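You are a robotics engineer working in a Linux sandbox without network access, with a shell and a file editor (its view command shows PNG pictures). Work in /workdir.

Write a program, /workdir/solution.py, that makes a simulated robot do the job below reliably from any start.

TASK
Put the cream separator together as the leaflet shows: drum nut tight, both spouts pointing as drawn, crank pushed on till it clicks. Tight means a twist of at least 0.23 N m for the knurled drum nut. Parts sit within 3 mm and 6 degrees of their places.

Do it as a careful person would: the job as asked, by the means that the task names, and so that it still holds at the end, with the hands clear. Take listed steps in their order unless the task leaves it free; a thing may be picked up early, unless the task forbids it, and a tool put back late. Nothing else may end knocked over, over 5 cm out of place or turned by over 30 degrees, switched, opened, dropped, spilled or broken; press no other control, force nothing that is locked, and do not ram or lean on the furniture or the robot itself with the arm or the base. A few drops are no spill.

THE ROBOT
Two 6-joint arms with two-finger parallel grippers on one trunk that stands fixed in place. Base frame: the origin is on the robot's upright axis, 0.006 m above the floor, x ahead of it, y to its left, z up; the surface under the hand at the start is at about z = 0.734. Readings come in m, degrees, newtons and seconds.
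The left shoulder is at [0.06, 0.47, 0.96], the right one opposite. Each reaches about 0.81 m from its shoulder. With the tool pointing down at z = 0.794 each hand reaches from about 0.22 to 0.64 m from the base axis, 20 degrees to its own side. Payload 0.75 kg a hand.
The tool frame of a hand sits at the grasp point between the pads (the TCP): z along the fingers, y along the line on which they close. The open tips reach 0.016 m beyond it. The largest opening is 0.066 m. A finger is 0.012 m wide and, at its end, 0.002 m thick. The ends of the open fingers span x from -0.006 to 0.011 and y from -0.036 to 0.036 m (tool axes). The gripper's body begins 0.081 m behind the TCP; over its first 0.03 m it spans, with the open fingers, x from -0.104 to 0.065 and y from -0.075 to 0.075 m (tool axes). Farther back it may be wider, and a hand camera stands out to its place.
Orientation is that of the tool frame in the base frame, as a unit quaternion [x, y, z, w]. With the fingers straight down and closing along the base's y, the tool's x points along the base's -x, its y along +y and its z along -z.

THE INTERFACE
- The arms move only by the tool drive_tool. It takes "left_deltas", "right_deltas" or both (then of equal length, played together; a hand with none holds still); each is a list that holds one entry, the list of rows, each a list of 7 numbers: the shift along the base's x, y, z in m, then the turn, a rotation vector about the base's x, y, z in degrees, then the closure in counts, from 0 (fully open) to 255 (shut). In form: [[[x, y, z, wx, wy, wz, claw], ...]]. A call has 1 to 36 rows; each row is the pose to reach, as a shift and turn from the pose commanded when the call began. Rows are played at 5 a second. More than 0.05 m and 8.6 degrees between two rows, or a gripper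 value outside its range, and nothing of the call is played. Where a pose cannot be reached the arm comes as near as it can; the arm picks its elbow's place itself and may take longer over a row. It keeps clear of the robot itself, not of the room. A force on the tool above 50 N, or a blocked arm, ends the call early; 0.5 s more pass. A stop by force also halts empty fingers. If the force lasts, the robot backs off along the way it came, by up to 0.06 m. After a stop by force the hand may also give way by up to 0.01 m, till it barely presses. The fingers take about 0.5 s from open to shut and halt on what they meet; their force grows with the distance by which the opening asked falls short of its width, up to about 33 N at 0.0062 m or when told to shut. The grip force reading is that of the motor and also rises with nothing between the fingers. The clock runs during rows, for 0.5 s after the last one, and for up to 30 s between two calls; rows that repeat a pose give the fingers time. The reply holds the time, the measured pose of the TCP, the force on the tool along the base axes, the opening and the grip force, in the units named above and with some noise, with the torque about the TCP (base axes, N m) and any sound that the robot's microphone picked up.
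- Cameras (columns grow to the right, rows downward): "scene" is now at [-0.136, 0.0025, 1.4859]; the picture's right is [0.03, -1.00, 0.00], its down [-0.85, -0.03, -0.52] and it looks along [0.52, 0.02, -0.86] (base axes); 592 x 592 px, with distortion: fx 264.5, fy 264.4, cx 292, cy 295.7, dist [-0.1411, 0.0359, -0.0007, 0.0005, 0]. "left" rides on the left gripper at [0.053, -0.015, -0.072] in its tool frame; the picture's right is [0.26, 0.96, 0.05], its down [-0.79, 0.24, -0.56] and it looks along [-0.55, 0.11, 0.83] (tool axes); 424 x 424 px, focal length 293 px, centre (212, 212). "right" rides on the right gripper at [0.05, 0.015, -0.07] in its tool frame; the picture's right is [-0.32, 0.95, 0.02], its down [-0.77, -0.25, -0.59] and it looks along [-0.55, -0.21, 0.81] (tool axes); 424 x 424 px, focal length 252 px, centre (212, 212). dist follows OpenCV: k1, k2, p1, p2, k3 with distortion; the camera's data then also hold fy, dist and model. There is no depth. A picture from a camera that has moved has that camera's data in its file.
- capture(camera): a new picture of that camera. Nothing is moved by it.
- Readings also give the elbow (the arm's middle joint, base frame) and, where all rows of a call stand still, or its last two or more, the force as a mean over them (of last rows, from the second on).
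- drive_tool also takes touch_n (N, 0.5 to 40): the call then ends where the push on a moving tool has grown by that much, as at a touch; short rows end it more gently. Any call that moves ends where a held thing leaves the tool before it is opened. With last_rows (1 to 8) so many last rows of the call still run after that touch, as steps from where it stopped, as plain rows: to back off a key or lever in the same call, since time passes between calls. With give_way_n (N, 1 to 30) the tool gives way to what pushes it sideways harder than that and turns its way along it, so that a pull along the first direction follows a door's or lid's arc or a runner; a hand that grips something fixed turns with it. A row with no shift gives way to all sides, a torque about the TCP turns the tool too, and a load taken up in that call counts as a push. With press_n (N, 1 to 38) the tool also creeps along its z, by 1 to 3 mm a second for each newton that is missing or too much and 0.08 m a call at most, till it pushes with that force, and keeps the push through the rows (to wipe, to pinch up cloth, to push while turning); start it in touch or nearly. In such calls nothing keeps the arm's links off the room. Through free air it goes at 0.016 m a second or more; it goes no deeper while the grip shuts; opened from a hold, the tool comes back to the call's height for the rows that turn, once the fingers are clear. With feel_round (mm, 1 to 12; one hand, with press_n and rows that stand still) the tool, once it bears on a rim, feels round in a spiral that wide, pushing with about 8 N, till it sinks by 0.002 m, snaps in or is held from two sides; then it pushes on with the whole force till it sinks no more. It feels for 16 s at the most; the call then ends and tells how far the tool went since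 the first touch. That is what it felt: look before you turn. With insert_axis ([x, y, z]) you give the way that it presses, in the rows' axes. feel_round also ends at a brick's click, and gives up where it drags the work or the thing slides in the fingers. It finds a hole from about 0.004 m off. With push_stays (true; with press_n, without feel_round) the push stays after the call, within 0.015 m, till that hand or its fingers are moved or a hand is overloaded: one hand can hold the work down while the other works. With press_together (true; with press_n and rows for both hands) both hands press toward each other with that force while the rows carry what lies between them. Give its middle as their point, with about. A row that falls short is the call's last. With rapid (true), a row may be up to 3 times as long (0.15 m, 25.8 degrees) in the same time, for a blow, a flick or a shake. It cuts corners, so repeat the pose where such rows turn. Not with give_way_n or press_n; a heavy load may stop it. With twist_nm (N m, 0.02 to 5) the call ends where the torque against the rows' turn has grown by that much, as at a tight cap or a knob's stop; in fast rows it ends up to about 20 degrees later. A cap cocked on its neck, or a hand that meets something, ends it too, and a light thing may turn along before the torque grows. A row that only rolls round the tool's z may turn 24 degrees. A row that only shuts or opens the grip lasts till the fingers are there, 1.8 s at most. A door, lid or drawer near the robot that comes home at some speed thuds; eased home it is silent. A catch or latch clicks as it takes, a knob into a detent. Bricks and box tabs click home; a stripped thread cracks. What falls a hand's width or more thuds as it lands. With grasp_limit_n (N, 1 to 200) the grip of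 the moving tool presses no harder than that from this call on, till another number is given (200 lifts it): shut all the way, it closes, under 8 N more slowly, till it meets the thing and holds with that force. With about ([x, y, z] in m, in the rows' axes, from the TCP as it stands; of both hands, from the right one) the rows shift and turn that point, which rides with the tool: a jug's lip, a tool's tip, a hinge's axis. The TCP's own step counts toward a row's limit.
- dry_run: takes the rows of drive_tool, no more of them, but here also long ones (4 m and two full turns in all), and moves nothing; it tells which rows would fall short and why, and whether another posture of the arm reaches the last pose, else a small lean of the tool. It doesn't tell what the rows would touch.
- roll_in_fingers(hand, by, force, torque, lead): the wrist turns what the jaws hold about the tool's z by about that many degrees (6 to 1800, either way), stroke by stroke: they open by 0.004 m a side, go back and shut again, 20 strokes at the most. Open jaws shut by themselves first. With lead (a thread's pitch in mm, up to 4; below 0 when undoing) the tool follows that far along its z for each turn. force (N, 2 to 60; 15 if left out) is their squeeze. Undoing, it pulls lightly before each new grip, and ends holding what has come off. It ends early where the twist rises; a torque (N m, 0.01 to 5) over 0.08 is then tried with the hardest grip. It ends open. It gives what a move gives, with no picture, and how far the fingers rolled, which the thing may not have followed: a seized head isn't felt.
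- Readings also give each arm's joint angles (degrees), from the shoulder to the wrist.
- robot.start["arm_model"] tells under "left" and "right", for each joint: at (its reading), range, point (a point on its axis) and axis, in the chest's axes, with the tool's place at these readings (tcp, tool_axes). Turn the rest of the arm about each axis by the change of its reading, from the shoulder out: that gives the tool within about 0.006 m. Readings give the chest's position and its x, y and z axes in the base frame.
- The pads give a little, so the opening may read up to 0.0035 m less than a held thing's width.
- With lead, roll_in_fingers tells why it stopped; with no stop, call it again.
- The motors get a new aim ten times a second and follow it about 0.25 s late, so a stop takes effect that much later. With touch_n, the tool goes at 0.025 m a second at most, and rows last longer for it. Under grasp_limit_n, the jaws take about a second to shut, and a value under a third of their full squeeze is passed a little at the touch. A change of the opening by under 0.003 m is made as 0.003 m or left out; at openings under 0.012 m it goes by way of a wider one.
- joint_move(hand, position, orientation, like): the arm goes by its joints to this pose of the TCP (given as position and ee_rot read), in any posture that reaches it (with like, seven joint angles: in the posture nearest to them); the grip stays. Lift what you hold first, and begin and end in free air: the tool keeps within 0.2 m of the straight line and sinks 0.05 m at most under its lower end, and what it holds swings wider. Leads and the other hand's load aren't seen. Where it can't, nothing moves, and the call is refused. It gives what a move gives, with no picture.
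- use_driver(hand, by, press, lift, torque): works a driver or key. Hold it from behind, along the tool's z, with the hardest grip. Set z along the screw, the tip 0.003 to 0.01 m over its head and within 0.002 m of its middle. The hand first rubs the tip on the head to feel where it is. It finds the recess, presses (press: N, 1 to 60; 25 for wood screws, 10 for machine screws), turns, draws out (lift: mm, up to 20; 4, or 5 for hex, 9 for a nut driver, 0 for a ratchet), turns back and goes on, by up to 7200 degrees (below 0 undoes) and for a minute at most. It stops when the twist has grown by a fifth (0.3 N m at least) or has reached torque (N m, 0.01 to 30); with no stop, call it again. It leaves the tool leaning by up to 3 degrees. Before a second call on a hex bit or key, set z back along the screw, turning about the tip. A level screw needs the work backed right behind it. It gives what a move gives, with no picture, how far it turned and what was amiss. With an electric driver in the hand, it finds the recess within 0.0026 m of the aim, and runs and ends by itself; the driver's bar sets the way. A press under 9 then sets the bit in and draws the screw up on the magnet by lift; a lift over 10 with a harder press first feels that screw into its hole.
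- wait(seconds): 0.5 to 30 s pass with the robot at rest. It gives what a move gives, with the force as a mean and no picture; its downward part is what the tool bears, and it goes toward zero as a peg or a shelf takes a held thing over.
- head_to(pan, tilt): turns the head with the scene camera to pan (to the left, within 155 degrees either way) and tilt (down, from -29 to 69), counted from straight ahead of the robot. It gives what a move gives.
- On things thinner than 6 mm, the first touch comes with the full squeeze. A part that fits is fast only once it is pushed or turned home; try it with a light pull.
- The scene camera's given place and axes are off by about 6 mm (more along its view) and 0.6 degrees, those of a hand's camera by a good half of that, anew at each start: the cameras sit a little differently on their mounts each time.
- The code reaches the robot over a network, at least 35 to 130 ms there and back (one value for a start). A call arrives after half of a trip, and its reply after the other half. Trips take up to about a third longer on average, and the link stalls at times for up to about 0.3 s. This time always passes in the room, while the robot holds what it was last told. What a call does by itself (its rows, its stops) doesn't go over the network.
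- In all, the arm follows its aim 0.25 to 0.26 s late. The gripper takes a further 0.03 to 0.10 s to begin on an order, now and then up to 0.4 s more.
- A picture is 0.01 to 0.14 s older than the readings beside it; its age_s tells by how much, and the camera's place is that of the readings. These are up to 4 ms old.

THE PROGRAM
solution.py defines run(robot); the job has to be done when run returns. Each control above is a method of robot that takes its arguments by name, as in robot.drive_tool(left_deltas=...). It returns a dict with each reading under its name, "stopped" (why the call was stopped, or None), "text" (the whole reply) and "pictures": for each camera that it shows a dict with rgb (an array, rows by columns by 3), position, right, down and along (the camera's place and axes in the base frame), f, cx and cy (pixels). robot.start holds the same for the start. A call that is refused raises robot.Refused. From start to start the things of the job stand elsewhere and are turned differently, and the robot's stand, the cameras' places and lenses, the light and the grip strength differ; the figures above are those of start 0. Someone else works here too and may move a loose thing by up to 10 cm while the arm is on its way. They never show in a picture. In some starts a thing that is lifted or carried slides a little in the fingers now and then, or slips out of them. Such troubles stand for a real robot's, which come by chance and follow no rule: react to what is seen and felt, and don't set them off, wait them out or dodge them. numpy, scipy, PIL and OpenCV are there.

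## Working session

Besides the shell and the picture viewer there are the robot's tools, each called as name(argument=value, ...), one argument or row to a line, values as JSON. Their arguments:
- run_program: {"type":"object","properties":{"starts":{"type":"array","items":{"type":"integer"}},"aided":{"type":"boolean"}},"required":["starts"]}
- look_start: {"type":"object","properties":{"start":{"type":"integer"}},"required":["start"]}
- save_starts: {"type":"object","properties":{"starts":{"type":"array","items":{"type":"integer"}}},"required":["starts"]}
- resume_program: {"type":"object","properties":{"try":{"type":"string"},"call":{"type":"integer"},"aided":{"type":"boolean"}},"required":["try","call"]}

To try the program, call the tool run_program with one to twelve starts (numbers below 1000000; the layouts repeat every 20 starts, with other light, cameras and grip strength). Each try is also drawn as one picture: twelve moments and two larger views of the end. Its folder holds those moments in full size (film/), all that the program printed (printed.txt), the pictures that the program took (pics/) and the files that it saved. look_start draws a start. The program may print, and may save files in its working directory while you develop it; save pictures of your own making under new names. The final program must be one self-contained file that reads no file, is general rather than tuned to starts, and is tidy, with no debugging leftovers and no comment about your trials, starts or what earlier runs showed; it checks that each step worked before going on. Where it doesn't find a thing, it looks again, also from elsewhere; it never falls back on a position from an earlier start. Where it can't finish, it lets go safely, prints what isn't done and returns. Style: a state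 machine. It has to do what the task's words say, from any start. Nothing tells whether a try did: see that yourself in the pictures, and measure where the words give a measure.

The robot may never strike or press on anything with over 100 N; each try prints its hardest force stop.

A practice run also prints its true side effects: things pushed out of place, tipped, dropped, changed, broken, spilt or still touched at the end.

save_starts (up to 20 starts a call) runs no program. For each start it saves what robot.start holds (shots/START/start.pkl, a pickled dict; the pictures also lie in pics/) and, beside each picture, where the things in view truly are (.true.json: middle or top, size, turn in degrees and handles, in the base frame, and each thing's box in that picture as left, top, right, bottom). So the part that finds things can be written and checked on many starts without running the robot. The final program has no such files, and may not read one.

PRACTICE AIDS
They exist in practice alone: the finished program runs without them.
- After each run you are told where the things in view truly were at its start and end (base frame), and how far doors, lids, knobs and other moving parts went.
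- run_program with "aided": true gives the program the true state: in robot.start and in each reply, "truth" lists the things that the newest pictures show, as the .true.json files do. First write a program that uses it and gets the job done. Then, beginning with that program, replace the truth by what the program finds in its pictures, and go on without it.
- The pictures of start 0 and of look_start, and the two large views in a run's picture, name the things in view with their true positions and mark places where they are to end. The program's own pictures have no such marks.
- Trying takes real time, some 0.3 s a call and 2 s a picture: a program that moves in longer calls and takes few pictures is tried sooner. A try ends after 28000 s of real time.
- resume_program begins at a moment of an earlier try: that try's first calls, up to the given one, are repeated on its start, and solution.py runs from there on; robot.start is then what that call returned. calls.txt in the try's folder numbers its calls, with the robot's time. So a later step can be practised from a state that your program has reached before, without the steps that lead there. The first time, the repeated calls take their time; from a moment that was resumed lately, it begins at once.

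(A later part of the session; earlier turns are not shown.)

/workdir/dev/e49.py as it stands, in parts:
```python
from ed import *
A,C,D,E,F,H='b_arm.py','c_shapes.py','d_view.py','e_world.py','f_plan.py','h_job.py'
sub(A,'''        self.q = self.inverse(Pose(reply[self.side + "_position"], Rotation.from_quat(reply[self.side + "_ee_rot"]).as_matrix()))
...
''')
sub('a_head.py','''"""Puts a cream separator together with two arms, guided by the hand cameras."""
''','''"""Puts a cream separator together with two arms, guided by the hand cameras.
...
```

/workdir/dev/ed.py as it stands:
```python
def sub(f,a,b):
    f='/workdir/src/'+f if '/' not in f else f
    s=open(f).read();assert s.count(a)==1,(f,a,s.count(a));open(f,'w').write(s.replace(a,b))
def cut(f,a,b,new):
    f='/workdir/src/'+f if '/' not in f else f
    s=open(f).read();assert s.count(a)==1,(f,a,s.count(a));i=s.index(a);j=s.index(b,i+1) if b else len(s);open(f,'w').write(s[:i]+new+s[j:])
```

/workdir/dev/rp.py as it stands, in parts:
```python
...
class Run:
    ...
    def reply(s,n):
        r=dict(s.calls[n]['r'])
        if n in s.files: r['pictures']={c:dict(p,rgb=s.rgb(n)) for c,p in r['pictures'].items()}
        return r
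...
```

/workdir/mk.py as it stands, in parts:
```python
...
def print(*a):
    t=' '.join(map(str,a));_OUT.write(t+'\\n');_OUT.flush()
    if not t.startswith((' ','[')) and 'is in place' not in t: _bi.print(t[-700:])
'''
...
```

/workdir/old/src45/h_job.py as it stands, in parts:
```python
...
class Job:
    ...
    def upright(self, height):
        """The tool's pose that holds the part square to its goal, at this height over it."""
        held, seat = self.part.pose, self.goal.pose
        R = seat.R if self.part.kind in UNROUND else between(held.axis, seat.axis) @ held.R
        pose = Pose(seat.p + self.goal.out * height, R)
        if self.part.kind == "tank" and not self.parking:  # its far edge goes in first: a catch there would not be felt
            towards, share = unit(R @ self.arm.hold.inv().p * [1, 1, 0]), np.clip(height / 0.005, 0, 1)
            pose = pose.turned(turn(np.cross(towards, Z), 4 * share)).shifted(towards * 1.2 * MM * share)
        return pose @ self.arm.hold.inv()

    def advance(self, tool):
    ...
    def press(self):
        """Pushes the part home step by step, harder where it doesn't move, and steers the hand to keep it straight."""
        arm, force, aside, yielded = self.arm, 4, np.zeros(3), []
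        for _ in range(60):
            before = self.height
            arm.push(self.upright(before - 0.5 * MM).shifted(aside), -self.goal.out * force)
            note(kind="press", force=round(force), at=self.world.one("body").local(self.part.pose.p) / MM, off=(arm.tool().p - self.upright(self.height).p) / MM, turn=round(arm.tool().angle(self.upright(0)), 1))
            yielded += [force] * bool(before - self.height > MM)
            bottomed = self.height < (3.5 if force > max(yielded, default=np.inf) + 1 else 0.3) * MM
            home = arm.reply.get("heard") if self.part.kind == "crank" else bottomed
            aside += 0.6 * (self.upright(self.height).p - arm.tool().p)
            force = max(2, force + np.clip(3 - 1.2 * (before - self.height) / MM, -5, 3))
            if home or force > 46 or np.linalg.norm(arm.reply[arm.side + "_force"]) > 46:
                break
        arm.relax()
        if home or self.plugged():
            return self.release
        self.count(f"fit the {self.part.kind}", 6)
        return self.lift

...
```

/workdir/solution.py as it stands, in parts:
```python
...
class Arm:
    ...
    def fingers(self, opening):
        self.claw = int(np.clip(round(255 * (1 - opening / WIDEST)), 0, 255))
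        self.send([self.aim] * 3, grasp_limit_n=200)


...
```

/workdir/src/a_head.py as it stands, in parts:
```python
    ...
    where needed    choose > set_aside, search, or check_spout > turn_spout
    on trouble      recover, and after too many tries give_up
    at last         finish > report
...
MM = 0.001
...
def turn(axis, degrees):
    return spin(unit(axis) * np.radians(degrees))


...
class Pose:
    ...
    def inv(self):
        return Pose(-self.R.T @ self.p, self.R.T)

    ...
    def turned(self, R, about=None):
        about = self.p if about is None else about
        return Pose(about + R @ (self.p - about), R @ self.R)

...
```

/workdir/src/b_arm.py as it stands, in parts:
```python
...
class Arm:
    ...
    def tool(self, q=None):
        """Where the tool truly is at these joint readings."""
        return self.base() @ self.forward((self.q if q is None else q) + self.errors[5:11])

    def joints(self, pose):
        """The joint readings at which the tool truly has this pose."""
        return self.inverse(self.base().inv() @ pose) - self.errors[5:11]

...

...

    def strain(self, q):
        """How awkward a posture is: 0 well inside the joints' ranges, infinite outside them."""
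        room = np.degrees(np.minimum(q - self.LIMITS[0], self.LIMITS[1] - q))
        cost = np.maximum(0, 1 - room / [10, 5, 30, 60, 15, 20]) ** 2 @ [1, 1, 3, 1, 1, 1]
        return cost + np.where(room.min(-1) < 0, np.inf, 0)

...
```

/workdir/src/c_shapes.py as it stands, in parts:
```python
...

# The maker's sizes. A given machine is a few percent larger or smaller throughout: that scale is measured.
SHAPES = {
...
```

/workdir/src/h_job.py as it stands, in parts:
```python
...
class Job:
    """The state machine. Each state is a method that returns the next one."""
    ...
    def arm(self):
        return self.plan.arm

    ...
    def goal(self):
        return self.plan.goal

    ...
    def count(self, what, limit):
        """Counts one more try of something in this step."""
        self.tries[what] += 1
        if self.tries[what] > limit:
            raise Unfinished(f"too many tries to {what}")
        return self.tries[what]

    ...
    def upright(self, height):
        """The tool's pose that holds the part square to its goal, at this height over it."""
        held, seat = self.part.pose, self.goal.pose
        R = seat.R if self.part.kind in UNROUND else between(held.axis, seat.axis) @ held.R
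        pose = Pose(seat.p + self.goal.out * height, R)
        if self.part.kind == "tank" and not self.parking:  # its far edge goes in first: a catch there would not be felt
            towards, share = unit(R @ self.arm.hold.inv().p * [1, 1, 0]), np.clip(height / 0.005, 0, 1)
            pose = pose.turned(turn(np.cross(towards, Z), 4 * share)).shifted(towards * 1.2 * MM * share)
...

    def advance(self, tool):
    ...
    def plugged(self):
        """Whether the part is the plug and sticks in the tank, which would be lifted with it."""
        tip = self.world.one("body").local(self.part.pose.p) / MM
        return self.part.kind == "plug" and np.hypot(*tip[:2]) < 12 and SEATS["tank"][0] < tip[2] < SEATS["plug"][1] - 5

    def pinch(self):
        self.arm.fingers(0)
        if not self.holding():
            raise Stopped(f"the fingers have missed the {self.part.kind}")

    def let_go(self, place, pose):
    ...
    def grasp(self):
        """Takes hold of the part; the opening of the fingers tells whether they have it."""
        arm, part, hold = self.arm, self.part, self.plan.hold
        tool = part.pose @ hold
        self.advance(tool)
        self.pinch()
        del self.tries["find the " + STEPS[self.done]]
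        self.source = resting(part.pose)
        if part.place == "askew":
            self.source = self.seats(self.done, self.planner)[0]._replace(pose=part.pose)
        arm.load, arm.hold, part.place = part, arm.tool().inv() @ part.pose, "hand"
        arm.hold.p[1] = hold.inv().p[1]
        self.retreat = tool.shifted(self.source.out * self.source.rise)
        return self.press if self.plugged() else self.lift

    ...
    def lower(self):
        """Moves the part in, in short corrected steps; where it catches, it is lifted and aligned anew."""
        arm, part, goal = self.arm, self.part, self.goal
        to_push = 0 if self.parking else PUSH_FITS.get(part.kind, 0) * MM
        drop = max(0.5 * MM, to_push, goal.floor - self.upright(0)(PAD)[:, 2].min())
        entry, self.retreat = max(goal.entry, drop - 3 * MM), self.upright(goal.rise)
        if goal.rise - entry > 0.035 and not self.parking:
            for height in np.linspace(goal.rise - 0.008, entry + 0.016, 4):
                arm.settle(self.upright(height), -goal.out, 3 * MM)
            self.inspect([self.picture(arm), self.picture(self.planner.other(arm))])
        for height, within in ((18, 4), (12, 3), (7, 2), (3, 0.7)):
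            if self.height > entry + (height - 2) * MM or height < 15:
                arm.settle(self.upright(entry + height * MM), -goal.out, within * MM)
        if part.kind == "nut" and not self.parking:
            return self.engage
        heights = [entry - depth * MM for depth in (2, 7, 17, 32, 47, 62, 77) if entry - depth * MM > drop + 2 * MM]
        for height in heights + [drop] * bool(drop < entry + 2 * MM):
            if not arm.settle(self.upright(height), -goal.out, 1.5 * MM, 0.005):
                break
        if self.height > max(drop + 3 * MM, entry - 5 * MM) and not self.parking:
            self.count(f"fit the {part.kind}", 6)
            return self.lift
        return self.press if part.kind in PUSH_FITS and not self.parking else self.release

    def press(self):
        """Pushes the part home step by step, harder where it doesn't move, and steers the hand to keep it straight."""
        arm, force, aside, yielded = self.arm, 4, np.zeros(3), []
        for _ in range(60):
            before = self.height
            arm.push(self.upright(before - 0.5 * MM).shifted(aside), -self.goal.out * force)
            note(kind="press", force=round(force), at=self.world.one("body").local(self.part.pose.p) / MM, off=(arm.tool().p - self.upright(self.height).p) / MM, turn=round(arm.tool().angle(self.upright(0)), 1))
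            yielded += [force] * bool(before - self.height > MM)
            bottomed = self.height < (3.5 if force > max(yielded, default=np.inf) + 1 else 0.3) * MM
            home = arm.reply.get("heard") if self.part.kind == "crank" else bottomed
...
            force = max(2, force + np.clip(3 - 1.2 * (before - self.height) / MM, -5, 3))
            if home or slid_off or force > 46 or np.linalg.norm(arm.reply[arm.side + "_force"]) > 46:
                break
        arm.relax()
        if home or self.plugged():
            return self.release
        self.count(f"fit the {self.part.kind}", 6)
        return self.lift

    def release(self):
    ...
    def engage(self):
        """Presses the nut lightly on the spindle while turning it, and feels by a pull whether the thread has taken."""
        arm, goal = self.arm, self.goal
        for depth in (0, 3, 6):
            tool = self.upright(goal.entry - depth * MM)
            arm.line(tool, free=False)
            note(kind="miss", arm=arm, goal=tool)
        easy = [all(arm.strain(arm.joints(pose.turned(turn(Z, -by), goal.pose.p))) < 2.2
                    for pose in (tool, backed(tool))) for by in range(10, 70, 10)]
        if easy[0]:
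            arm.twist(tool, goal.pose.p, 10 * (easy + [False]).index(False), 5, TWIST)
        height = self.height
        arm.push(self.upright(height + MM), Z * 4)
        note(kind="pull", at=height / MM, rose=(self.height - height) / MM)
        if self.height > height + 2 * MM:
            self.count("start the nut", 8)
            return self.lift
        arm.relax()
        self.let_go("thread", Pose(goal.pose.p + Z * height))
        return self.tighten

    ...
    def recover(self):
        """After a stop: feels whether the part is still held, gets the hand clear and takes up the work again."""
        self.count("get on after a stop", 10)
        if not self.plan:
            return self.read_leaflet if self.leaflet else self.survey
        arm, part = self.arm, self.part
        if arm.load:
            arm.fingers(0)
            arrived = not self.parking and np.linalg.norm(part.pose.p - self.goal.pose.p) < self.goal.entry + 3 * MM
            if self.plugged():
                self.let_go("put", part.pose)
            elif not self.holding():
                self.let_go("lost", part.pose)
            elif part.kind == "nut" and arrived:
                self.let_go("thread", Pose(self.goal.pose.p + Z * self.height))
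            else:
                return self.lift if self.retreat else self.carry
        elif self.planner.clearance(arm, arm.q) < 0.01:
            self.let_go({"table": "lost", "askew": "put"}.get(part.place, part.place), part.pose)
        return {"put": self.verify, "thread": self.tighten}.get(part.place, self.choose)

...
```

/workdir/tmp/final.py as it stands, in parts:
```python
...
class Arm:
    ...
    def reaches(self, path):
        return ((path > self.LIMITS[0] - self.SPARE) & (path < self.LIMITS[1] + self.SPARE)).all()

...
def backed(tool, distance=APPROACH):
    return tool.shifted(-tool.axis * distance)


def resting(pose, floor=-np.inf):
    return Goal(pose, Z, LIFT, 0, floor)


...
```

```bash
cd /workdir && cat > dev/e50.py <<'E'
from ed import *
A,H='b_arm.py','h_job.py'
sub(A,'''    def strain(self, q):
''','''    def within_reach(self, tool, point):
        """The tool's pose, leant a little about a point if the arm would otherwise be stretched too far."""
        wrist = backed(tool, self.links[2]).p
        leant = (tool.turned(turn(np.cross(wrist - point, self.shoulder - wrist), by / 2), point) for by in range(17))
        return next((pose for pose in leant if self.joints(pose)[2] > np.radians(12)), tool)

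    def strain(self, q):
''')
sub(H,'''        return pose @ self.arm.hold.inv()
''','''        return self.arm.within_reach(pose @ self.arm.hold.inv(), pose.p)
''')
sub(H,'''            aside += 0.6 * (self.upright(self.height).p - arm.tool().p)
''','''            miss = self.upright(self.height).p - arm.tool().p
            slid_off = not yielded and not self.plugged() and np.linalg.norm(miss) > 4 * MM
            aside += 0.6 * miss
''')
sub(H,'if home or force > 46','if home or slid_off or force > 46')
E
cd dev && python e50.py && cd .. && sed -i "s/if not t.startswith((' ','\['))/if not t.startswith((' ','[')) and 'is in place' not in t/" mk.py && grep -c "is in place" mk.py
for s in 232 239; do n=$(grep -n "^tighten: the fingers" runs/045_start$s/out.txt | head -1 | cut -d: -f1); sed -n "$((n-6)),$((n))p" runs/045_start$s/out.txt | sed 's/np.float64//g' | cut -c1-110; done; ./mk.py -r 045_start227 722
```

```text
1
   [496] pull {'at': (8.198170615209444), 'rose': (-0.00889591725894423)}
[500] TIGHTEN 12 nut  cpu 83
   [505] miss [ 2.1 -0.8  0.6] 0.5deg open 44.0 F [-6.4  0.9  0.2] T [0.29, 0.11, 0.11]
   [506] miss [-0.2  0.1  0.8] 0.7deg open 44.0 F [-27.    3.3  -6.3] T [-0.03, -0.09, -0.03]
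   [507] miss [ 2.2 -0.4  4.7] 0.5deg open 44.0 F [-4.7  0.2  2. ] T [0.2, 0.18, 0.15]
   [508] miss [2.4 1.1 5.5] 0.5deg open 44.0 F [-7.   1.9  0.7] T [-0.21, -0.02, -0.09]
tighten: the fingers are held back
   [619] miss [ 0.8 -0.3  0.9] 0.1deg open 44.1 F [-29.    4.6  -4.8] T [0.12, -0.26, -0.22]
   [621] stroke {'degrees': 70, 'stopped': False, 'left': (1.999571627150143), 'T': 0.29}
   [624] miss [1.6 0.3 0.3] 0.3deg open 44.1 F [-28.4   5.7  -4.7] T [0.14, -0.29, -0.26]
   [625] miss [ 0.2  0.4 -3.7] 0.8deg open 44.1 F [-17.9   3.7  -1.2] T [0.25, -0.15, -0.26]
   [626] miss [-0.9 -0.4 -4.9] 1.6deg open 44.1 F [-29.1   5.5  -4.8] T [0.05, -0.32, -0.26]
   [627] miss [-0.7 -0.3 -5.8] 1.5deg open 44.1 F [-29.6   5.3  -4.7] T [0.05, -0.34, -0.19]
tighten: the fingers are held back
align 17 1352.2
```

resume_program(
  try="045_start227",
  call=722,
)

```text
start 227: the program ran to its end; ended at 1550 s after 117 calls; force stops 0; side effects: none; picture: runs/046_start227/film.png
truly, at the start (base frame, m): rubber sealing ring middle [0.427, -0.02, 0.749], turned 77.0 degrees; disc carrier middle [0.348, -0.065, 0.766], turned -156.0 degrees; cone disc middle [0.248, 0.447, 0.766], turned -160.0 degrees; cone disc middle [0.258, 0.364, 0.766], turned 60.0 degrees; cone disc middle [0.267, 0.281, 0.766], turned -170.0 degrees; cone disc middle [0.276, 0.198, 0.766], turned 107.0 degrees; cone disc middle [0.331, 0.456, 0.766], turned 45.0 degrees; cone disc middle [0.341, 0.373, 0.766], turned -44.0 degrees; cone disc middle [0.35, 0.29, 0.766], turned -136.0 degrees; cone disc middle [0.359, 0.207, 0.766], turned -63.0 degrees; brass top disc middle [0.45, 0.686, 0.749], turned -83.0 degrees; drum cover middle [0.362, 0.112, 0.772], turned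 -77.0 degrees; white milk spout middle [0.514, 0.32, 0.768], turned 111.0 degrees; yellow cream spout middle [0.649, -0.037, 0.761], turned 18.0 degrees; float chamber middle [0.562, 0.489, 0.754], turned -178.0 degrees; milk tank middle [0.651, -0.322, 0.778], turned -22.0 degrees
truly, at the end (base frame, m): white milk spout middle [0.462, 0.178, 0.881], turned -170.0 degrees; yellow cream spout middle [0.429, 0.133, 0.935], turned -84.0 degrees; float chamber middle [0.47, 0.138, 0.976], turned 138.0 degrees; milk tank middle [0.469, 0.138, 1.034], turned 83.0 degrees; white tap plug middle [0.47, 0.139, 1.05], turned -174.0 degrees; crank handle middle [0.461, 0.026, 0.795], turned -172.0 degrees; drying board middle [0.304, 0.327, 0.757], turned -83.0 degrees
The separator is put together.
wall 250 cpu 12 calls 839
```

```bash
cd /workdir && ./mk.py && cp -r src old/src47
```

```text
(no output)
```

run_program(
  starts=[220,221,222,223,225,226,228,229,237,238],
)

```text
start 220: the program ran to its end; ended at 1656 s after 942 calls; force stops 0; side effects: none; picture: runs/047_start220/film.png
truly, at the start (base frame, m): rubber sealing ring middle [0.438, -0.088, 0.748], turned -91.0 degrees; disc carrier middle [0.36, 0.128, 0.77], turned 91.0 degrees; cone disc middle [0.387, 0.512, 0.77], turned -84.0 degrees; cone disc middle [0.37, 0.42, 0.77], turned 137.0 degrees; cone disc middle [0.352, 0.329, 0.77], turned 3.0 degrees; cone disc middle [0.335, 0.237, 0.77], turned 117.0 degrees; cone disc middle [0.479, 0.495, 0.77], turned -18.0 degrees; cone disc middle [0.461, 0.403, 0.77], turned 150.0 degrees; cone disc middle [0.444, 0.311, 0.77], turned 107.0 degrees; cone disc middle [0.427, 0.22, 0.77], turned -35.0 degrees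; brass top disc middle [0.638, 0.542, 0.75], turned 89.0 degrees; drum cover middle [0.323, -0.02, 0.776], turned 165.0 degrees; white milk spout middle [0.612, -0.186, 0.772], turned -84.0 degrees; yellow cream spout middle [0.689, 0.12, 0.764], turned -102.0 degrees; float chamber middle [0.656, 0.329, 0.757], turned 38.0 degrees; red float middle [0.605, -0.039, 0.748], turned -45.0 degrees
truly, at the end (base frame, m): white milk spout middle [0.515, 0.091, 0.898], turned 174.0 degrees; yellow cream spout middle [0.464, 0.051, 0.958], turned -97.0 degrees; float chamber middle [0.509, 0.047, 1.004], turned 42.0 degrees; milk tank middle [0.509, 0.048, 1.068], turned -53.0 degrees; white tap plug middle [0.51, 0.046, 1.086], turned -70.0 degrees; crank handle middle [0.47, -0.072, 0.803], turned 174.0 degrees; drying board middle [0.407, 0.366, 0.759], turned -101.0 degrees
lift: stopped in row 9 (right hand): the held thing left the tool; the commanded pose is now the measured one
The separator is put together.
wall 2071 cpu 143 calls 942

start 221: the program ran to its end; ended at 1779 s after 997 calls; force stops 0; side effects: none; picture: runs/047_start221/film.png
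truly, at the start (base frame, m): rubber sealing ring middle [0.455, -0.168, 0.763], turned -86.0 degrees; disc carrier middle [0.351, 0.022, 0.784], turned -1.0 degrees; cone disc middle [0.266, 0.483, 0.784], turned 70.0 degrees; cone disc middle [0.272, 0.393, 0.784], turned -45.0 degrees; cone disc middle [0.278, 0.303, 0.784], turned 138.0 degrees; cone disc middle [0.284, 0.212, 0.784], turned -77.0 degrees; cone disc middle [0.356, 0.489, 0.784], turned 146.0 degrees; cone disc middle [0.362, 0.399, 0.784], turned 120.0 degrees; cone disc middle [0.368, 0.309, 0.784], turned 93.0 degrees; cone disc middle [0.374, 0.219, 0.784], turned 135.0 degrees; brass top disc middle [0.324, 0.623, 0.765], turned 34.0 degrees; drum cover middle [0.386, -0.443, 0.79], turned 81.0 degrees; white milk spout middle [0.561, 0.238, 0.786], turned 89.0 degrees; yellow cream spout middle [0.653, -0.112, 0.778], turned 81.0 degrees; float chamber middle [0.531, 0.41, 0.771], turned -101.0 degrees; red float middle [0.339, -0.201, 0.762], turned -40.0 degrees
truly, at the end (base frame, m): white milk spout middle [0.498, 0.096, 0.908], turned -177.0 degrees; yellow cream spout middle [0.456, 0.049, 0.966], turned -84.0 degrees; float chamber middle [0.501, 0.053, 1.01], turned -68.0 degrees; milk tank middle [0.5, 0.053, 1.073], turned 83.0 degrees; white tap plug middle [0.502, 0.052, 1.09], turned -168.0 degrees; crank handle middle [0.483, -0.067, 0.816], turned -176.0 degrees; drying board middle [0.32, 0.351, 0.774], turned -86.0 degrees
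The separator is put together.
wall 2196 cpu 128 calls 997

start 222: the program ran to its end; ended at 1605 s after 906 calls; force stops 0; side effects: none; picture: runs/047_start222/film.png
truly, at the start (base frame, m): rubber sealing ring middle [0.466, -0.163, 0.747], turned -102.0 degrees; disc carrier middle [0.457, -0.073, 0.766], turned 19.0 degrees; cone disc middle [0.409, 0.501, 0.766], turned -82.0 degrees; cone disc middle [0.389, 0.418, 0.766], turned 1.0 degrees; cone disc middle [0.369, 0.334, 0.766], turned -5.0 degrees; cone disc middle [0.349, 0.25, 0.766], turned 169.0 degrees; cone disc middle [0.493, 0.481, 0.766], turned -66.0 degrees; cone disc middle [0.473, 0.397, 0.766], turned 82.0 degrees; cone disc middle [0.452, 0.314, 0.766], turned -9.0 degrees; cone disc middle [0.432, 0.23, 0.766], turned 124.0 degrees; brass top disc middle [0.575, 0.586, 0.748], turned -106.0 degrees; drum cover middle [0.294, -0.14, 0.771], turned -50.0 degrees; white milk spout middle [0.636, -0.115, 0.767], turned -86.0 degrees; yellow cream spout middle [0.59, 0.223, 0.761], turned -154.0 degrees; float chamber middle [0.681, 0.404, 0.754], turned -138.0 degrees; red float middle [0.304, -0.007, 0.745], turned 68.0 degrees
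truly, at the end (base frame, m): white milk spout middle [0.525, 0.095, 0.884], turned 167.0 degrees; yellow cream spout middle [0.476, 0.064, 0.939], turned -104.0 degrees; float chamber middle [0.517, 0.054, 0.982], turned 159.0 degrees; milk tank middle [0.516, 0.054, 1.041], turned 131.0 degrees; white tap plug middle [0.516, 0.053, 1.058], turned -90.0 degrees; crank handle middle [0.458, -0.049, 0.805], turned 167.0 degrees
The separator is put together.
wall 2048 cpu 113 calls 906

start 223: the program ran to its end; ended at 1857 s after 1003 calls; force stops 0; side effects: none; picture: runs/047_start223/film.png
truly, at the start (base frame, m): rubber sealing ring middle [0.329, -0.338, 0.758], turned -106.0 degrees; disc carrier middle [0.367, -0.007, 0.778], turned -61.0 degrees; cone disc middle [0.312, 0.482, 0.778], turned 3.0 degrees; cone disc middle [0.317, 0.393, 0.778], turned -75.0 degrees; cone disc middle [0.322, 0.304, 0.778], turned 22.0 degrees; cone disc middle [0.327, 0.215, 0.778], turned 126.0 degrees; cone disc middle [0.401, 0.487, 0.778], turned -139.0 degrees; cone disc middle [0.406, 0.398, 0.778], turned -145.0 degrees; cone disc middle [0.411, 0.309, 0.778], turned -116.0 degrees; cone disc middle [0.416, 0.22, 0.778], turned -49.0 degrees; brass top disc middle [0.404, 0.116, 0.759], turned -163.0 degrees; drum cover middle [0.343, -0.106, 0.784], turned -62.0 degrees; white milk spout middle [0.669, -0.142, 0.78], turned 76.0 degrees; yellow cream spout middle [0.674, 0.124, 0.773], turned -88.0 degrees; float chamber middle [0.552, 0.319, 0.766], turned -53.0 degrees; red float middle [0.609, 0.442, 0.757], turned 109.0 degrees
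truly, at the end (base frame, m): white milk spout middle [0.518, 0.068, 0.9], turned -178.0 degrees; yellow cream spout middle [0.476, 0.024, 0.958], turned -88.0 degrees; float chamber middle [0.521, 0.025, 1.002], turned -23.0 degrees; milk tank middle [0.52, 0.024, 1.063], turned 130.0 degrees; white tap plug middle [0.52, 0.024, 1.08], turned -107.0 degrees; crank handle middle [0.497, -0.094, 0.81], turned -178.0 degrees; ring rest middle [0.326, -0.346, 0.75], turned -98.0 degrees; drying board middle [0.364, 0.351, 0.768], turned -87.0 degrees
The separator is put together.
wall 2229 cpu 121 calls 1003

start 225: the program ran to its end; ended at 1607 s after 889 calls; force stops 0; side effects: none; picture: runs/047_start225/film.png
truly, at the start (base frame, m): rubber sealing ring middle [0.453, -0.168, 0.753], turned -100.0 degrees; disc carrier middle [0.322, 0.101, 0.77], turned 7.0 degrees; cone disc middle [0.234, 0.454, 0.77], turned -55.0 degrees; cone disc middle [0.256, 0.375, 0.77], turned 20.0 degrees; cone disc middle [0.278, 0.295, 0.77], turned 130.0 degrees; cone disc middle [0.299, 0.216, 0.77], turned 59.0 degrees; cone disc middle [0.314, 0.476, 0.77], turned 16.0 degrees; cone disc middle [0.335, 0.397, 0.77], turned 66.0 degrees; cone disc middle [0.357, 0.317, 0.77], turned -83.0 degrees; cone disc middle [0.379, 0.238, 0.77], turned -179.0 degrees; brass top disc middle [0.295, 0.572, 0.753], turned 173.0 degrees; drum cover middle [0.366, 0.01, 0.776], turned -97.0 degrees; white milk spout middle [0.622, 0.122, 0.772], turned 31.0 degrees; yellow cream spout middle [0.609, -0.09, 0.765], turned 113.0 degrees; float chamber middle [0.507, 0.403, 0.759], turned -20.0 degrees; red float middle [0.434, -0.026, 0.751], turned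 64.0 degrees
truly, at the end (base frame, m): white milk spout middle [0.454, 0.123, 0.883], turned -175.0 degrees; yellow cream spout middle [0.417, 0.077, 0.937], turned -83.0 degrees; float chamber middle [0.457, 0.083, 0.977], turned -39.0 degrees; milk tank middle [0.457, 0.083, 1.034], turned 21.0 degrees; white tap plug middle [0.457, 0.084, 1.05], turned 151.0 degrees; crank handle middle [0.45, -0.027, 0.797], turned -174.0 degrees; drying board middle [0.307, 0.346, 0.761], turned -75.0 degrees
grasp: the fingers have missed the top disc
The separator is put together.
wall 2029 cpu 122 calls 889

start 226: the program ran to its end; ended at 1602 s after 868 calls; force stops 0; side effects: none; picture: runs/047_start226/film.png
truly, at the start (base frame, m): rubber sealing ring middle [0.391, -0.095, 0.761], turned -82.0 degrees; disc carrier middle [0.333, 0.331, 0.779], turned -20.0 degrees; cone disc middle [0.242, 0.669, 0.779], turned 132.0 degrees; cone disc middle [0.241, 0.584, 0.779], turned -117.0 degrees; cone disc middle [0.24, 0.498, 0.779], turned -80.0 degrees; cone disc middle [0.239, 0.412, 0.779], turned 119.0 degrees; cone disc middle [0.328, 0.668, 0.779], turned 124.0 degrees; cone disc middle [0.327, 0.583, 0.779], turned -40.0 degrees; cone disc middle [0.326, 0.497, 0.779], turned 18.0 degrees; cone disc middle [0.325, 0.411, 0.779], turned -50.0 degrees; brass top disc middle [0.299, 0.826, 0.76], turned 175.0 degrees; drum cover middle [0.266, 0.236, 0.784], turned -174.0 degrees; white milk spout middle [0.622, 0.327, 0.78], turned -164.0 degrees; yellow cream spout middle [0.629, 0.056, 0.773], turned 68.0 degrees; float chamber middle [0.53, 0.515, 0.767], turned -82.0 degrees; red float middle [0.338, 0.176, 0.758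], turned -11.0 degrees
truly, at the end (base frame, m): white milk spout middle [0.466, 0.307, 0.896], turned -174.0 degrees; yellow cream spout middle [0.429, 0.26, 0.952], turned -83.0 degrees; float chamber middle [0.471, 0.266, 0.994], turned -115.0 degrees; milk tank middle [0.472, 0.266, 1.053], turned 167.0 degrees; white tap plug middle [0.472, 0.266, 1.07], turned -59.0 degrees; crank handle middle [0.466, 0.152, 0.805], turned -173.0 degrees; drying board middle [0.283, 0.54, 0.769], turned -91.0 degrees
lower: out of reach
lower: out of reach
The separator is put together.
wall 1984 cpu 134 calls 868

start 228: the program ran to its end; ended at 1992 s after 1061 calls; force stops 0; side effects: none; picture: runs/047_start228/film.png
truly, at the start (base frame, m): rubber sealing ring middle [0.434, -0.209, 0.75], turned -97.0 degrees; disc carrier middle [0.325, 0.096, 0.77], turned 140.0 degrees; cone disc middle [0.396, 0.469, 0.77], turned 125.0 degrees; cone disc middle [0.382, 0.378, 0.77], turned -108.0 degrees; cone disc middle [0.368, 0.288, 0.77], turned -44.0 degrees; cone disc middle [0.353, 0.197, 0.77], turned 129.0 degrees; cone disc middle [0.487, 0.455, 0.77], turned -49.0 degrees; cone disc middle [0.473, 0.364, 0.77], turned 140.0 degrees; cone disc middle [0.458, 0.273, 0.77], turned -163.0 degrees; cone disc middle [0.444, 0.183, 0.77], turned 110.0 degrees; brass top disc middle [0.697, 0.603, 0.751], turned -161.0 degrees; drum cover middle [0.377, -0.041, 0.776], turned 137.0 degrees; white milk spout middle [0.609, -0.19, 0.772], turned 79.0 degrees; yellow cream spout middle [0.622, 0.241, 0.764], turned 66.0 degrees; float chamber middle [0.613, 0.465, 0.757], turned -12.0 degrees; red float middle [0.414, 0.078, 0.748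], turned 145.0 degrees
truly, at the end (base frame, m): white milk spout middle [0.515, 0.08, 0.896], turned 174.0 degrees; yellow cream spout middle [0.466, 0.041, 0.955], turned -96.0 degrees; float chamber middle [0.51, 0.036, 1.0], turned -7.0 degrees; milk tank middle [0.511, 0.037, 1.064], turned 141.0 degrees; white tap plug middle [0.511, 0.035, 1.081], turned 147.0 degrees; crank handle middle [0.48, -0.082, 0.797], turned 174.0 degrees
carry: stopped in row 9 (left hand): the held thing left the tool; the commanded pose is now the measured one
carry: stopped in row 7 (right hand): the held thing left the tool; the commanded pose is now the measured one
lift: stopped in row 9 (left hand): the held thing left the tool; the commanded pose is now the measured one
The separator is put together.
wall 2621 cpu 174 calls 1061

start 229: the program ran to its end; ended at 1721 s after 903 calls; force stops 1, the hardest at 50 N; side effects: none; picture: runs/047_start229/film.png
truly, at the start (base frame, m): rubber sealing ring middle [0.521, -0.074, 0.748], turned 103.0 degrees; disc carrier middle [0.307, 0.09, 0.765], turned -60.0 degrees; cone disc middle [0.295, 0.522, 0.765], turned -47.0 degrees; cone disc middle [0.305, 0.439, 0.765], turned 84.0 degrees; cone disc middle [0.315, 0.357, 0.765], turned 81.0 degrees; cone disc middle [0.326, 0.275, 0.765], turned -20.0 degrees; cone disc middle [0.377, 0.532, 0.765], turned 72.0 degrees; cone disc middle [0.387, 0.45, 0.765], turned 149.0 degrees; cone disc middle [0.398, 0.367, 0.765], turned 25.0 degrees; cone disc middle [0.408, 0.285, 0.765], turned 63.0 degrees; brass top disc middle [0.4, 0.182, 0.748], turned 31.0 degrees; drum cover middle [0.331, -0.17, 0.77], turned 13.0 degrees; white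 milk spout middle [0.581, 0.249, 0.767], turned -161.0 degrees; yellow cream spout middle [0.669, -0.018, 0.76], turned 113.0 degrees; float chamber middle [0.531, 0.5, 0.754], turned -80.0 degrees; red float middle [0.484, 0.605, 0.745], turned 98.0 degrees
truly, at the end (base frame, m): white milk spout middle [0.507, 0.129, 0.879], turned 180.0 degrees; yellow cream spout middle [0.466, 0.089, 0.933], turned -90.0 degrees; float chamber middle [0.507, 0.089, 0.973], turned -121.0 degrees; milk tank middle [0.507, 0.09, 1.031], turned -28.0 degrees; white tap plug middle [0.507, 0.089, 1.046], turned -178.0 degrees; crank handle middle [0.486, -0.02, 0.792], turned -179.0 degrees; drying board middle [0.351, 0.403, 0.756], turned -83.0 degrees
tighten: stopped in row 17 (left hand): the force on the tool passed its limit at 50 N (the readings are from after the stop); the commanded pose is now the measured one
The separator is put together.
wall 2133 cpu 117 calls 903

start 237: the program ran to its end; ended at 1812 s after 974 calls; force stops 0; side effects: none; picture: runs/047_start237/film.png
truly, at the start (base frame, m): rubber sealing ring middle [0.47, -0.257, 0.749], turned 48.0 degrees; disc carrier middle [0.353, 0.026, 0.769], turned -73.0 degrees; cone disc middle [0.416, 0.411, 0.768], turned -162.0 degrees; cone disc middle [0.401, 0.324, 0.768], turned 44.0 degrees; cone disc middle [0.386, 0.238, 0.768], turned 129.0 degrees; cone disc middle [0.37, 0.151, 0.768], turned -35.0 degrees; cone disc middle [0.503, 0.396, 0.768], turned 81.0 degrees; cone disc middle [0.488, 0.309, 0.768], turned -112.0 degrees; cone disc middle [0.473, 0.222, 0.768], turned -39.0 degrees; cone disc middle [0.457, 0.135, 0.768], turned -47.0 degrees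; brass top disc middle [0.703, 0.473, 0.75], turned -57.0 degrees; drum cover middle [0.342, -0.158, 0.774], turned -118.0 degrees; white milk spout middle [0.691, -0.265, 0.77], turned 89.0 degrees; yellow cream spout middle [0.662, 0.114, 0.763], turned -113.0 degrees; float chamber middle [0.699, 0.311, 0.756], turned 101.0 degrees; red float middle [0.373, -0.077, 0.747], turned -61.0 degrees
truly, at the end (base frame, m): white milk spout middle [0.565, -0.019, 0.889], turned 170.0 degrees; yellow cream spout middle [0.515, -0.055, 0.947], turned -96.0 degrees; float chamber middle [0.559, -0.06, 0.99], turned 47.0 degrees; milk tank middle [0.559, -0.059, 1.051], turned 100.0 degrees; white tap plug middle [0.558, -0.059, 1.068], turned 32.0 degrees; crank handle middle [0.509, -0.172, 0.815], turned 173.0 degrees
The separator is put together.
wall 2258 cpu 128 calls 974

start 238: the program ran to its end; ended at 1754 s after 947 calls; force stops 1, the hardest at 50 N; side effects: none; picture: runs/047_start238/film.png
truly, at the start (base frame, m): rubber sealing ring middle [0.442, -0.123, 0.746], turned -76.0 degrees; disc carrier middle [0.282, 0.15, 0.764], turned -94.0 degrees; cone disc middle [0.357, 0.528, 0.763], turned -54.0 degrees; cone disc middle [0.355, 0.447, 0.763], turned 63.0 degrees; cone disc middle [0.354, 0.365, 0.763], turned 120.0 degrees; cone disc middle [0.352, 0.283, 0.763], turned 87.0 degrees; cone disc middle [0.439, 0.527, 0.763], turned 151.0 degrees; cone disc middle [0.437, 0.445, 0.763], turned 50.0 degrees; cone disc middle [0.435, 0.363, 0.763], turned 122.0 degrees; cone disc middle [0.434, 0.282, 0.763], turned 119.0 degrees; brass top disc middle [0.411, 0.671, 0.746], turned 132.0 degrees; drum cover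 middle [0.383, -0.013, 0.769], turned 96.0 degrees; white milk spout middle [0.611, -0.119, 0.765], turned 73.0 degrees; yellow cream spout middle [0.639, 0.059, 0.759], turned -63.0 degrees; float chamber middle [0.571, 0.404, 0.752], turned -135.0 degrees; red float middle [0.363, 0.119, 0.744], turned -110.0 degrees
truly, at the end (base frame, m): white milk spout middle [0.483, 0.125, 0.875], turned -178.0 degrees; yellow cream spout middle [0.444, 0.085, 0.928], turned -90.0 degrees; float chamber middle [0.484, 0.085, 0.968], turned -140.0 degrees; milk tank middle [0.484, 0.085, 1.025], turned 92.0 degrees; white tap plug middle [0.484, 0.085, 1.04], turned 6.0 degrees; crank handle middle [0.465, -0.021, 0.788], turned 180.0 degrees; drying board middle [0.395, 0.405, 0.754], turned -91.0 degrees
tighten: stopped in row 20 (left hand): the force on the tool passed its limit at 50 N (the readings are from after the stop); the commanded pose is now the measured one
The separator is put together.
wall 2195 cpu 125 calls 947
```

```bash
cd /workdir; n=$(grep -n "^lower: out of" runs/047_start226/out.txt | head -1 | cut -d: -f1); sed -n "$((n-18)),$((n+26))p" runs/047_start226/out.txt | sed 's/np.float64//g' | grep -v "] miss\|cpu" | cut -c1-250
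```

```text
   plan 2.63 left lean 35 q [-65. -23.  51.  39.  41. -71.] [-16. -65. 102. -39.  28.  62.]
   track ring [71] merit 86 86 86 moved [ 0.4 -0.3  1.7] [-0.  0. -0.] on body 
   track ring [85, 84] merit 71 6 70 36 47 40 moved [1.1 0.7 9.5] [-12.5  17.1   0.1] on body [  2.7  -0.3 265.1]
lower: out of reach
   track ring [94, 93] merit 71 70 70 moved [-0.7  0.6 -0. ] [ 0.1 -0.4  0. ] on body [ -0.2   1.5 261.7]
lower: out of reach
   track ring [103, 102] merit 63 12 63 46 45 56 moved [ -1.   -2.4 -14.6] [ 13.9 -12.    1. ] on body [  0.3  -1.2 243.8]
   track ring [108, 109] merit 79 65 79 79 79 moved [-0.4  2.2  2.9] [-0.9 -3.1 -1.5] on body [  0.3   2.1 157.8]
```

```bash
cd /workdir && cat > dev/e51.py <<'E'
from ed import *
H='h_job.py'
sub(H,'''        entry, self.retreat = max(goal.entry, drop - 3 * MM), self.upright(goal.rise)
''','''        entry, hover = max(goal.entry, drop - 3 * MM), self.upright(goal.rise)
        self.retreat = hover if arm.reaches(arm.joints(hover)) else arm.tool()
''')
sub(H,'''            self.count(f"fit the {part.kind}", 6)
            return self.lift
''','''            return self.retry
''')
sub(H,'''        if home or self.plugged():
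            return self.release
        self.count(f"fit the {self.part.kind}", 6)
        return self.lift
''','''        return self.release if home or self.plugged() else self.retry

    def retry(self):
        """Draws the part back for another try. After several, it is put back on the table to be gripped afresh."""
        if self.count(f"fit the {self.part.kind}", 11) % 4 == 0 and not self.source.entry:
            self.plan, self.parking = self.plan._replace(goal=self.source), True
        return self.lift if self.retreat else self.carry
''')
sub(H,'''            self.count("start the nut", 8)
            return self.lift
''','''            return self.retry
''')
sub(H,'''            else:
                return self.lift if self.retreat else self.carry
''','''            else:
                return self.retry
''')
sub(H,'''        self.source = resting(part.pose)
''','''        self.source = resting(part.pose, self.world.table + 0.2 * MM)
''')
sub('a_head.py','recover, and after too many tries give_up','retry or recover, and after too many tries give_up')
E
cd dev && python e51.py && cd .. && cat > tmp/x.py <<'E'

# force put-backs: the first lowering of these parts counts as the 4th failure
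_lower=Job.lower;_SEEN=set()
def lower(self):
    k=self.part.kind
    if not self.parking and k not in _SEEN:
        _SEEN.add(k);self.tries[f"fit the {k}"]=3;return self.retry
    return _lower(self)
Job.lower=lower
E
./mk.py -x tmp/x.py && ./fin.py tmp/final.py
```

```text
unused in module {'DOUBT', 'AXES', 'LIMITS', 'GIVE', 'WEIGHTS', 'SPARE'}
2285 lines, longest 120
```

run_program(
  starts=[244,256],
)

```text
start 244: the program ran to its end; ended at 2324 s after 1326 calls; force stops 0; side effects: none; picture: runs/048_start244/film.png
truly, at the start (base frame, m): rubber sealing ring middle [0.466, -0.284, 0.759], turned 96.0 degrees; disc carrier middle [0.458, -0.178, 0.777], turned 68.0 degrees; cone disc middle [0.433, 0.353, 0.777], turned -27.0 degrees; cone disc middle [0.408, 0.272, 0.777], turned -138.0 degrees; cone disc middle [0.384, 0.192, 0.777], turned -75.0 degrees; cone disc middle [0.359, 0.111, 0.777], turned -20.0 degrees; cone disc middle [0.514, 0.328, 0.777], turned 15.0 degrees; cone disc middle [0.489, 0.248, 0.777], turned -84.0 degrees; cone disc middle [0.465, 0.167, 0.777], turned -85.0 degrees; cone disc middle [0.44, 0.086, 0.777], turned 168.0 degrees; brass top disc middle [0.609, 0.37, 0.759], turned 142.0 degrees; drum cover middle [0.358, -0.192, 0.782], turned 68.0 degrees; white milk spout middle [0.616, 0.058, 0.779], turned 57.0 degrees; yellow cream spout middle [0.708, -0.172, 0.772], turned 28.0 degrees; float chamber middle [0.739, 0.288, 0.765], turned 100.0 degrees; red float middle [0.386, -0.012, 0.757], turned 34.0 degrees
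truly, at the end (base frame, m): white milk spout middle [0.527, -0.044, 0.892], turned 167.0 degrees; yellow cream spout middle [0.477, -0.075, 0.947], turned -104.0 degrees; float chamber middle [0.517, -0.085, 0.988], turned 76.0 degrees; milk tank middle [0.518, -0.085, 1.047], turned -88.0 degrees; white tap plug middle [0.518, -0.084, 1.062], turned -164.0 degrees; crank handle middle [0.476, -0.188, 0.803], turned 167.0 degrees
tighten: the fingers are held back
grasp: the fingers are held back
The separator is put together.
wall 2535 cpu 129 calls 1326

start 256: the program ran to its end; ended at 2424 s after 1327 calls; force stops 0; side effects: none; picture: runs/048_start256/film.png
truly, at the start (base frame, m): rubber sealing ring middle [0.428, -0.128, 0.757], turned 49.0 degrees; disc carrier middle [0.315, -0.086, 0.777], turned 3.0 degrees; cone disc middle [0.299, 0.506, 0.776], turned 57.0 degrees; cone disc middle [0.301, 0.418, 0.776], turned 85.0 degrees; cone disc middle [0.304, 0.33, 0.776], turned 15.0 degrees; cone disc middle [0.306, 0.241, 0.776], turned 23.0 degrees; cone disc middle [0.387, 0.508, 0.776], turned -81.0 degrees; cone disc middle [0.39, 0.42, 0.776], turned -54.0 degrees; cone disc middle [0.392, 0.332, 0.776], turned 143.0 degrees; cone disc middle [0.394, 0.244, 0.776], turned 60.0 degrees; brass top disc middle [0.389, 0.09, 0.758], turned -163.0 degrees; drum cover middle [0.659, 0.042, 0.782], turned -78.0 degrees; white milk spout middle [0.634, -0.128, 0.778], turned -58.0 degrees; yellow cream spout middle [0.699, 0.171, 0.771], turned -131.0 degrees; float chamber middle [0.572, 0.558, 0.764], turned -27.0 degrees; red float middle [0.447, 0.6, 0.756], turned -12.0 degrees
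truly, at the end (base frame, m): white milk spout middle [0.519, 0.135, 0.897], turned -178.0 degrees; yellow cream spout middle [0.477, 0.089, 0.954], turned -87.0 degrees; float chamber middle [0.521, 0.092, 0.997], turned -117.0 degrees; milk tank middle [0.52, 0.092, 1.059], turned 76.0 degrees; white tap plug middle [0.52, 0.091, 1.075], turned -59.0 degrees; crank handle middle [0.506, -0.025, 0.804], turned -177.0 degrees; drying board middle [0.347, 0.375, 0.767], turned -88.0 degrees
The separator is put together.
wall 2638 cpu 139 calls 1327
```

```bash
cd /workdir && cat > dev/e52.py <<'E'
from ed import *
H='h_job.py'
sub(H,'''            arm.fingers(0)
            arrived = not self.parking and np.linalg.norm(part.pose.p - self.goal.pose.p) < self.goal.entry + 3 * MM
            if self.plugged():
''','''            arrived = not self.parking and np.linalg.norm(part.pose.p - self.goal.pose.p) < self.goal.entry + 3 * MM
            clicked = part.kind == "crank" and arrived and arm.reply.get("heard")
            arm.fingers(0)
            if clicked or self.plugged():
''')
sub('c_shapes.py',"# The maker's sizes. A given","# Nominal sizes in mm. A given")
E
cd dev && python e52.py && cd .. && ./fin.py && cp -r src old/src49 && cp solution.py old/final49.py; grep -n -i "trial\|start [0-9]\|debug\|todo\|earlier run\|open(\|pickle\|truth" solution.py; grep -n "print(" solution.py | cut -c1-120; python -c "import solution"; rm -rf __pycache__
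```

```text
unused in module {'WEIGHTS', 'SPARE', 'GIVE', 'DOUBT', 'AXES', 'LIMITS'}
2286 lines, longest 120
1702:                print(f"{state.__name__}: {reason}")
1705:                print(f"Giving up: {reason}.")
2094:                print(f"The {part.kind} is in place, within {away / MM:.1f} mm and {turned:.1f} degrees.")
2254:        print("Not done: " + ", ".join(left) if left else "The separator is put together.")
```

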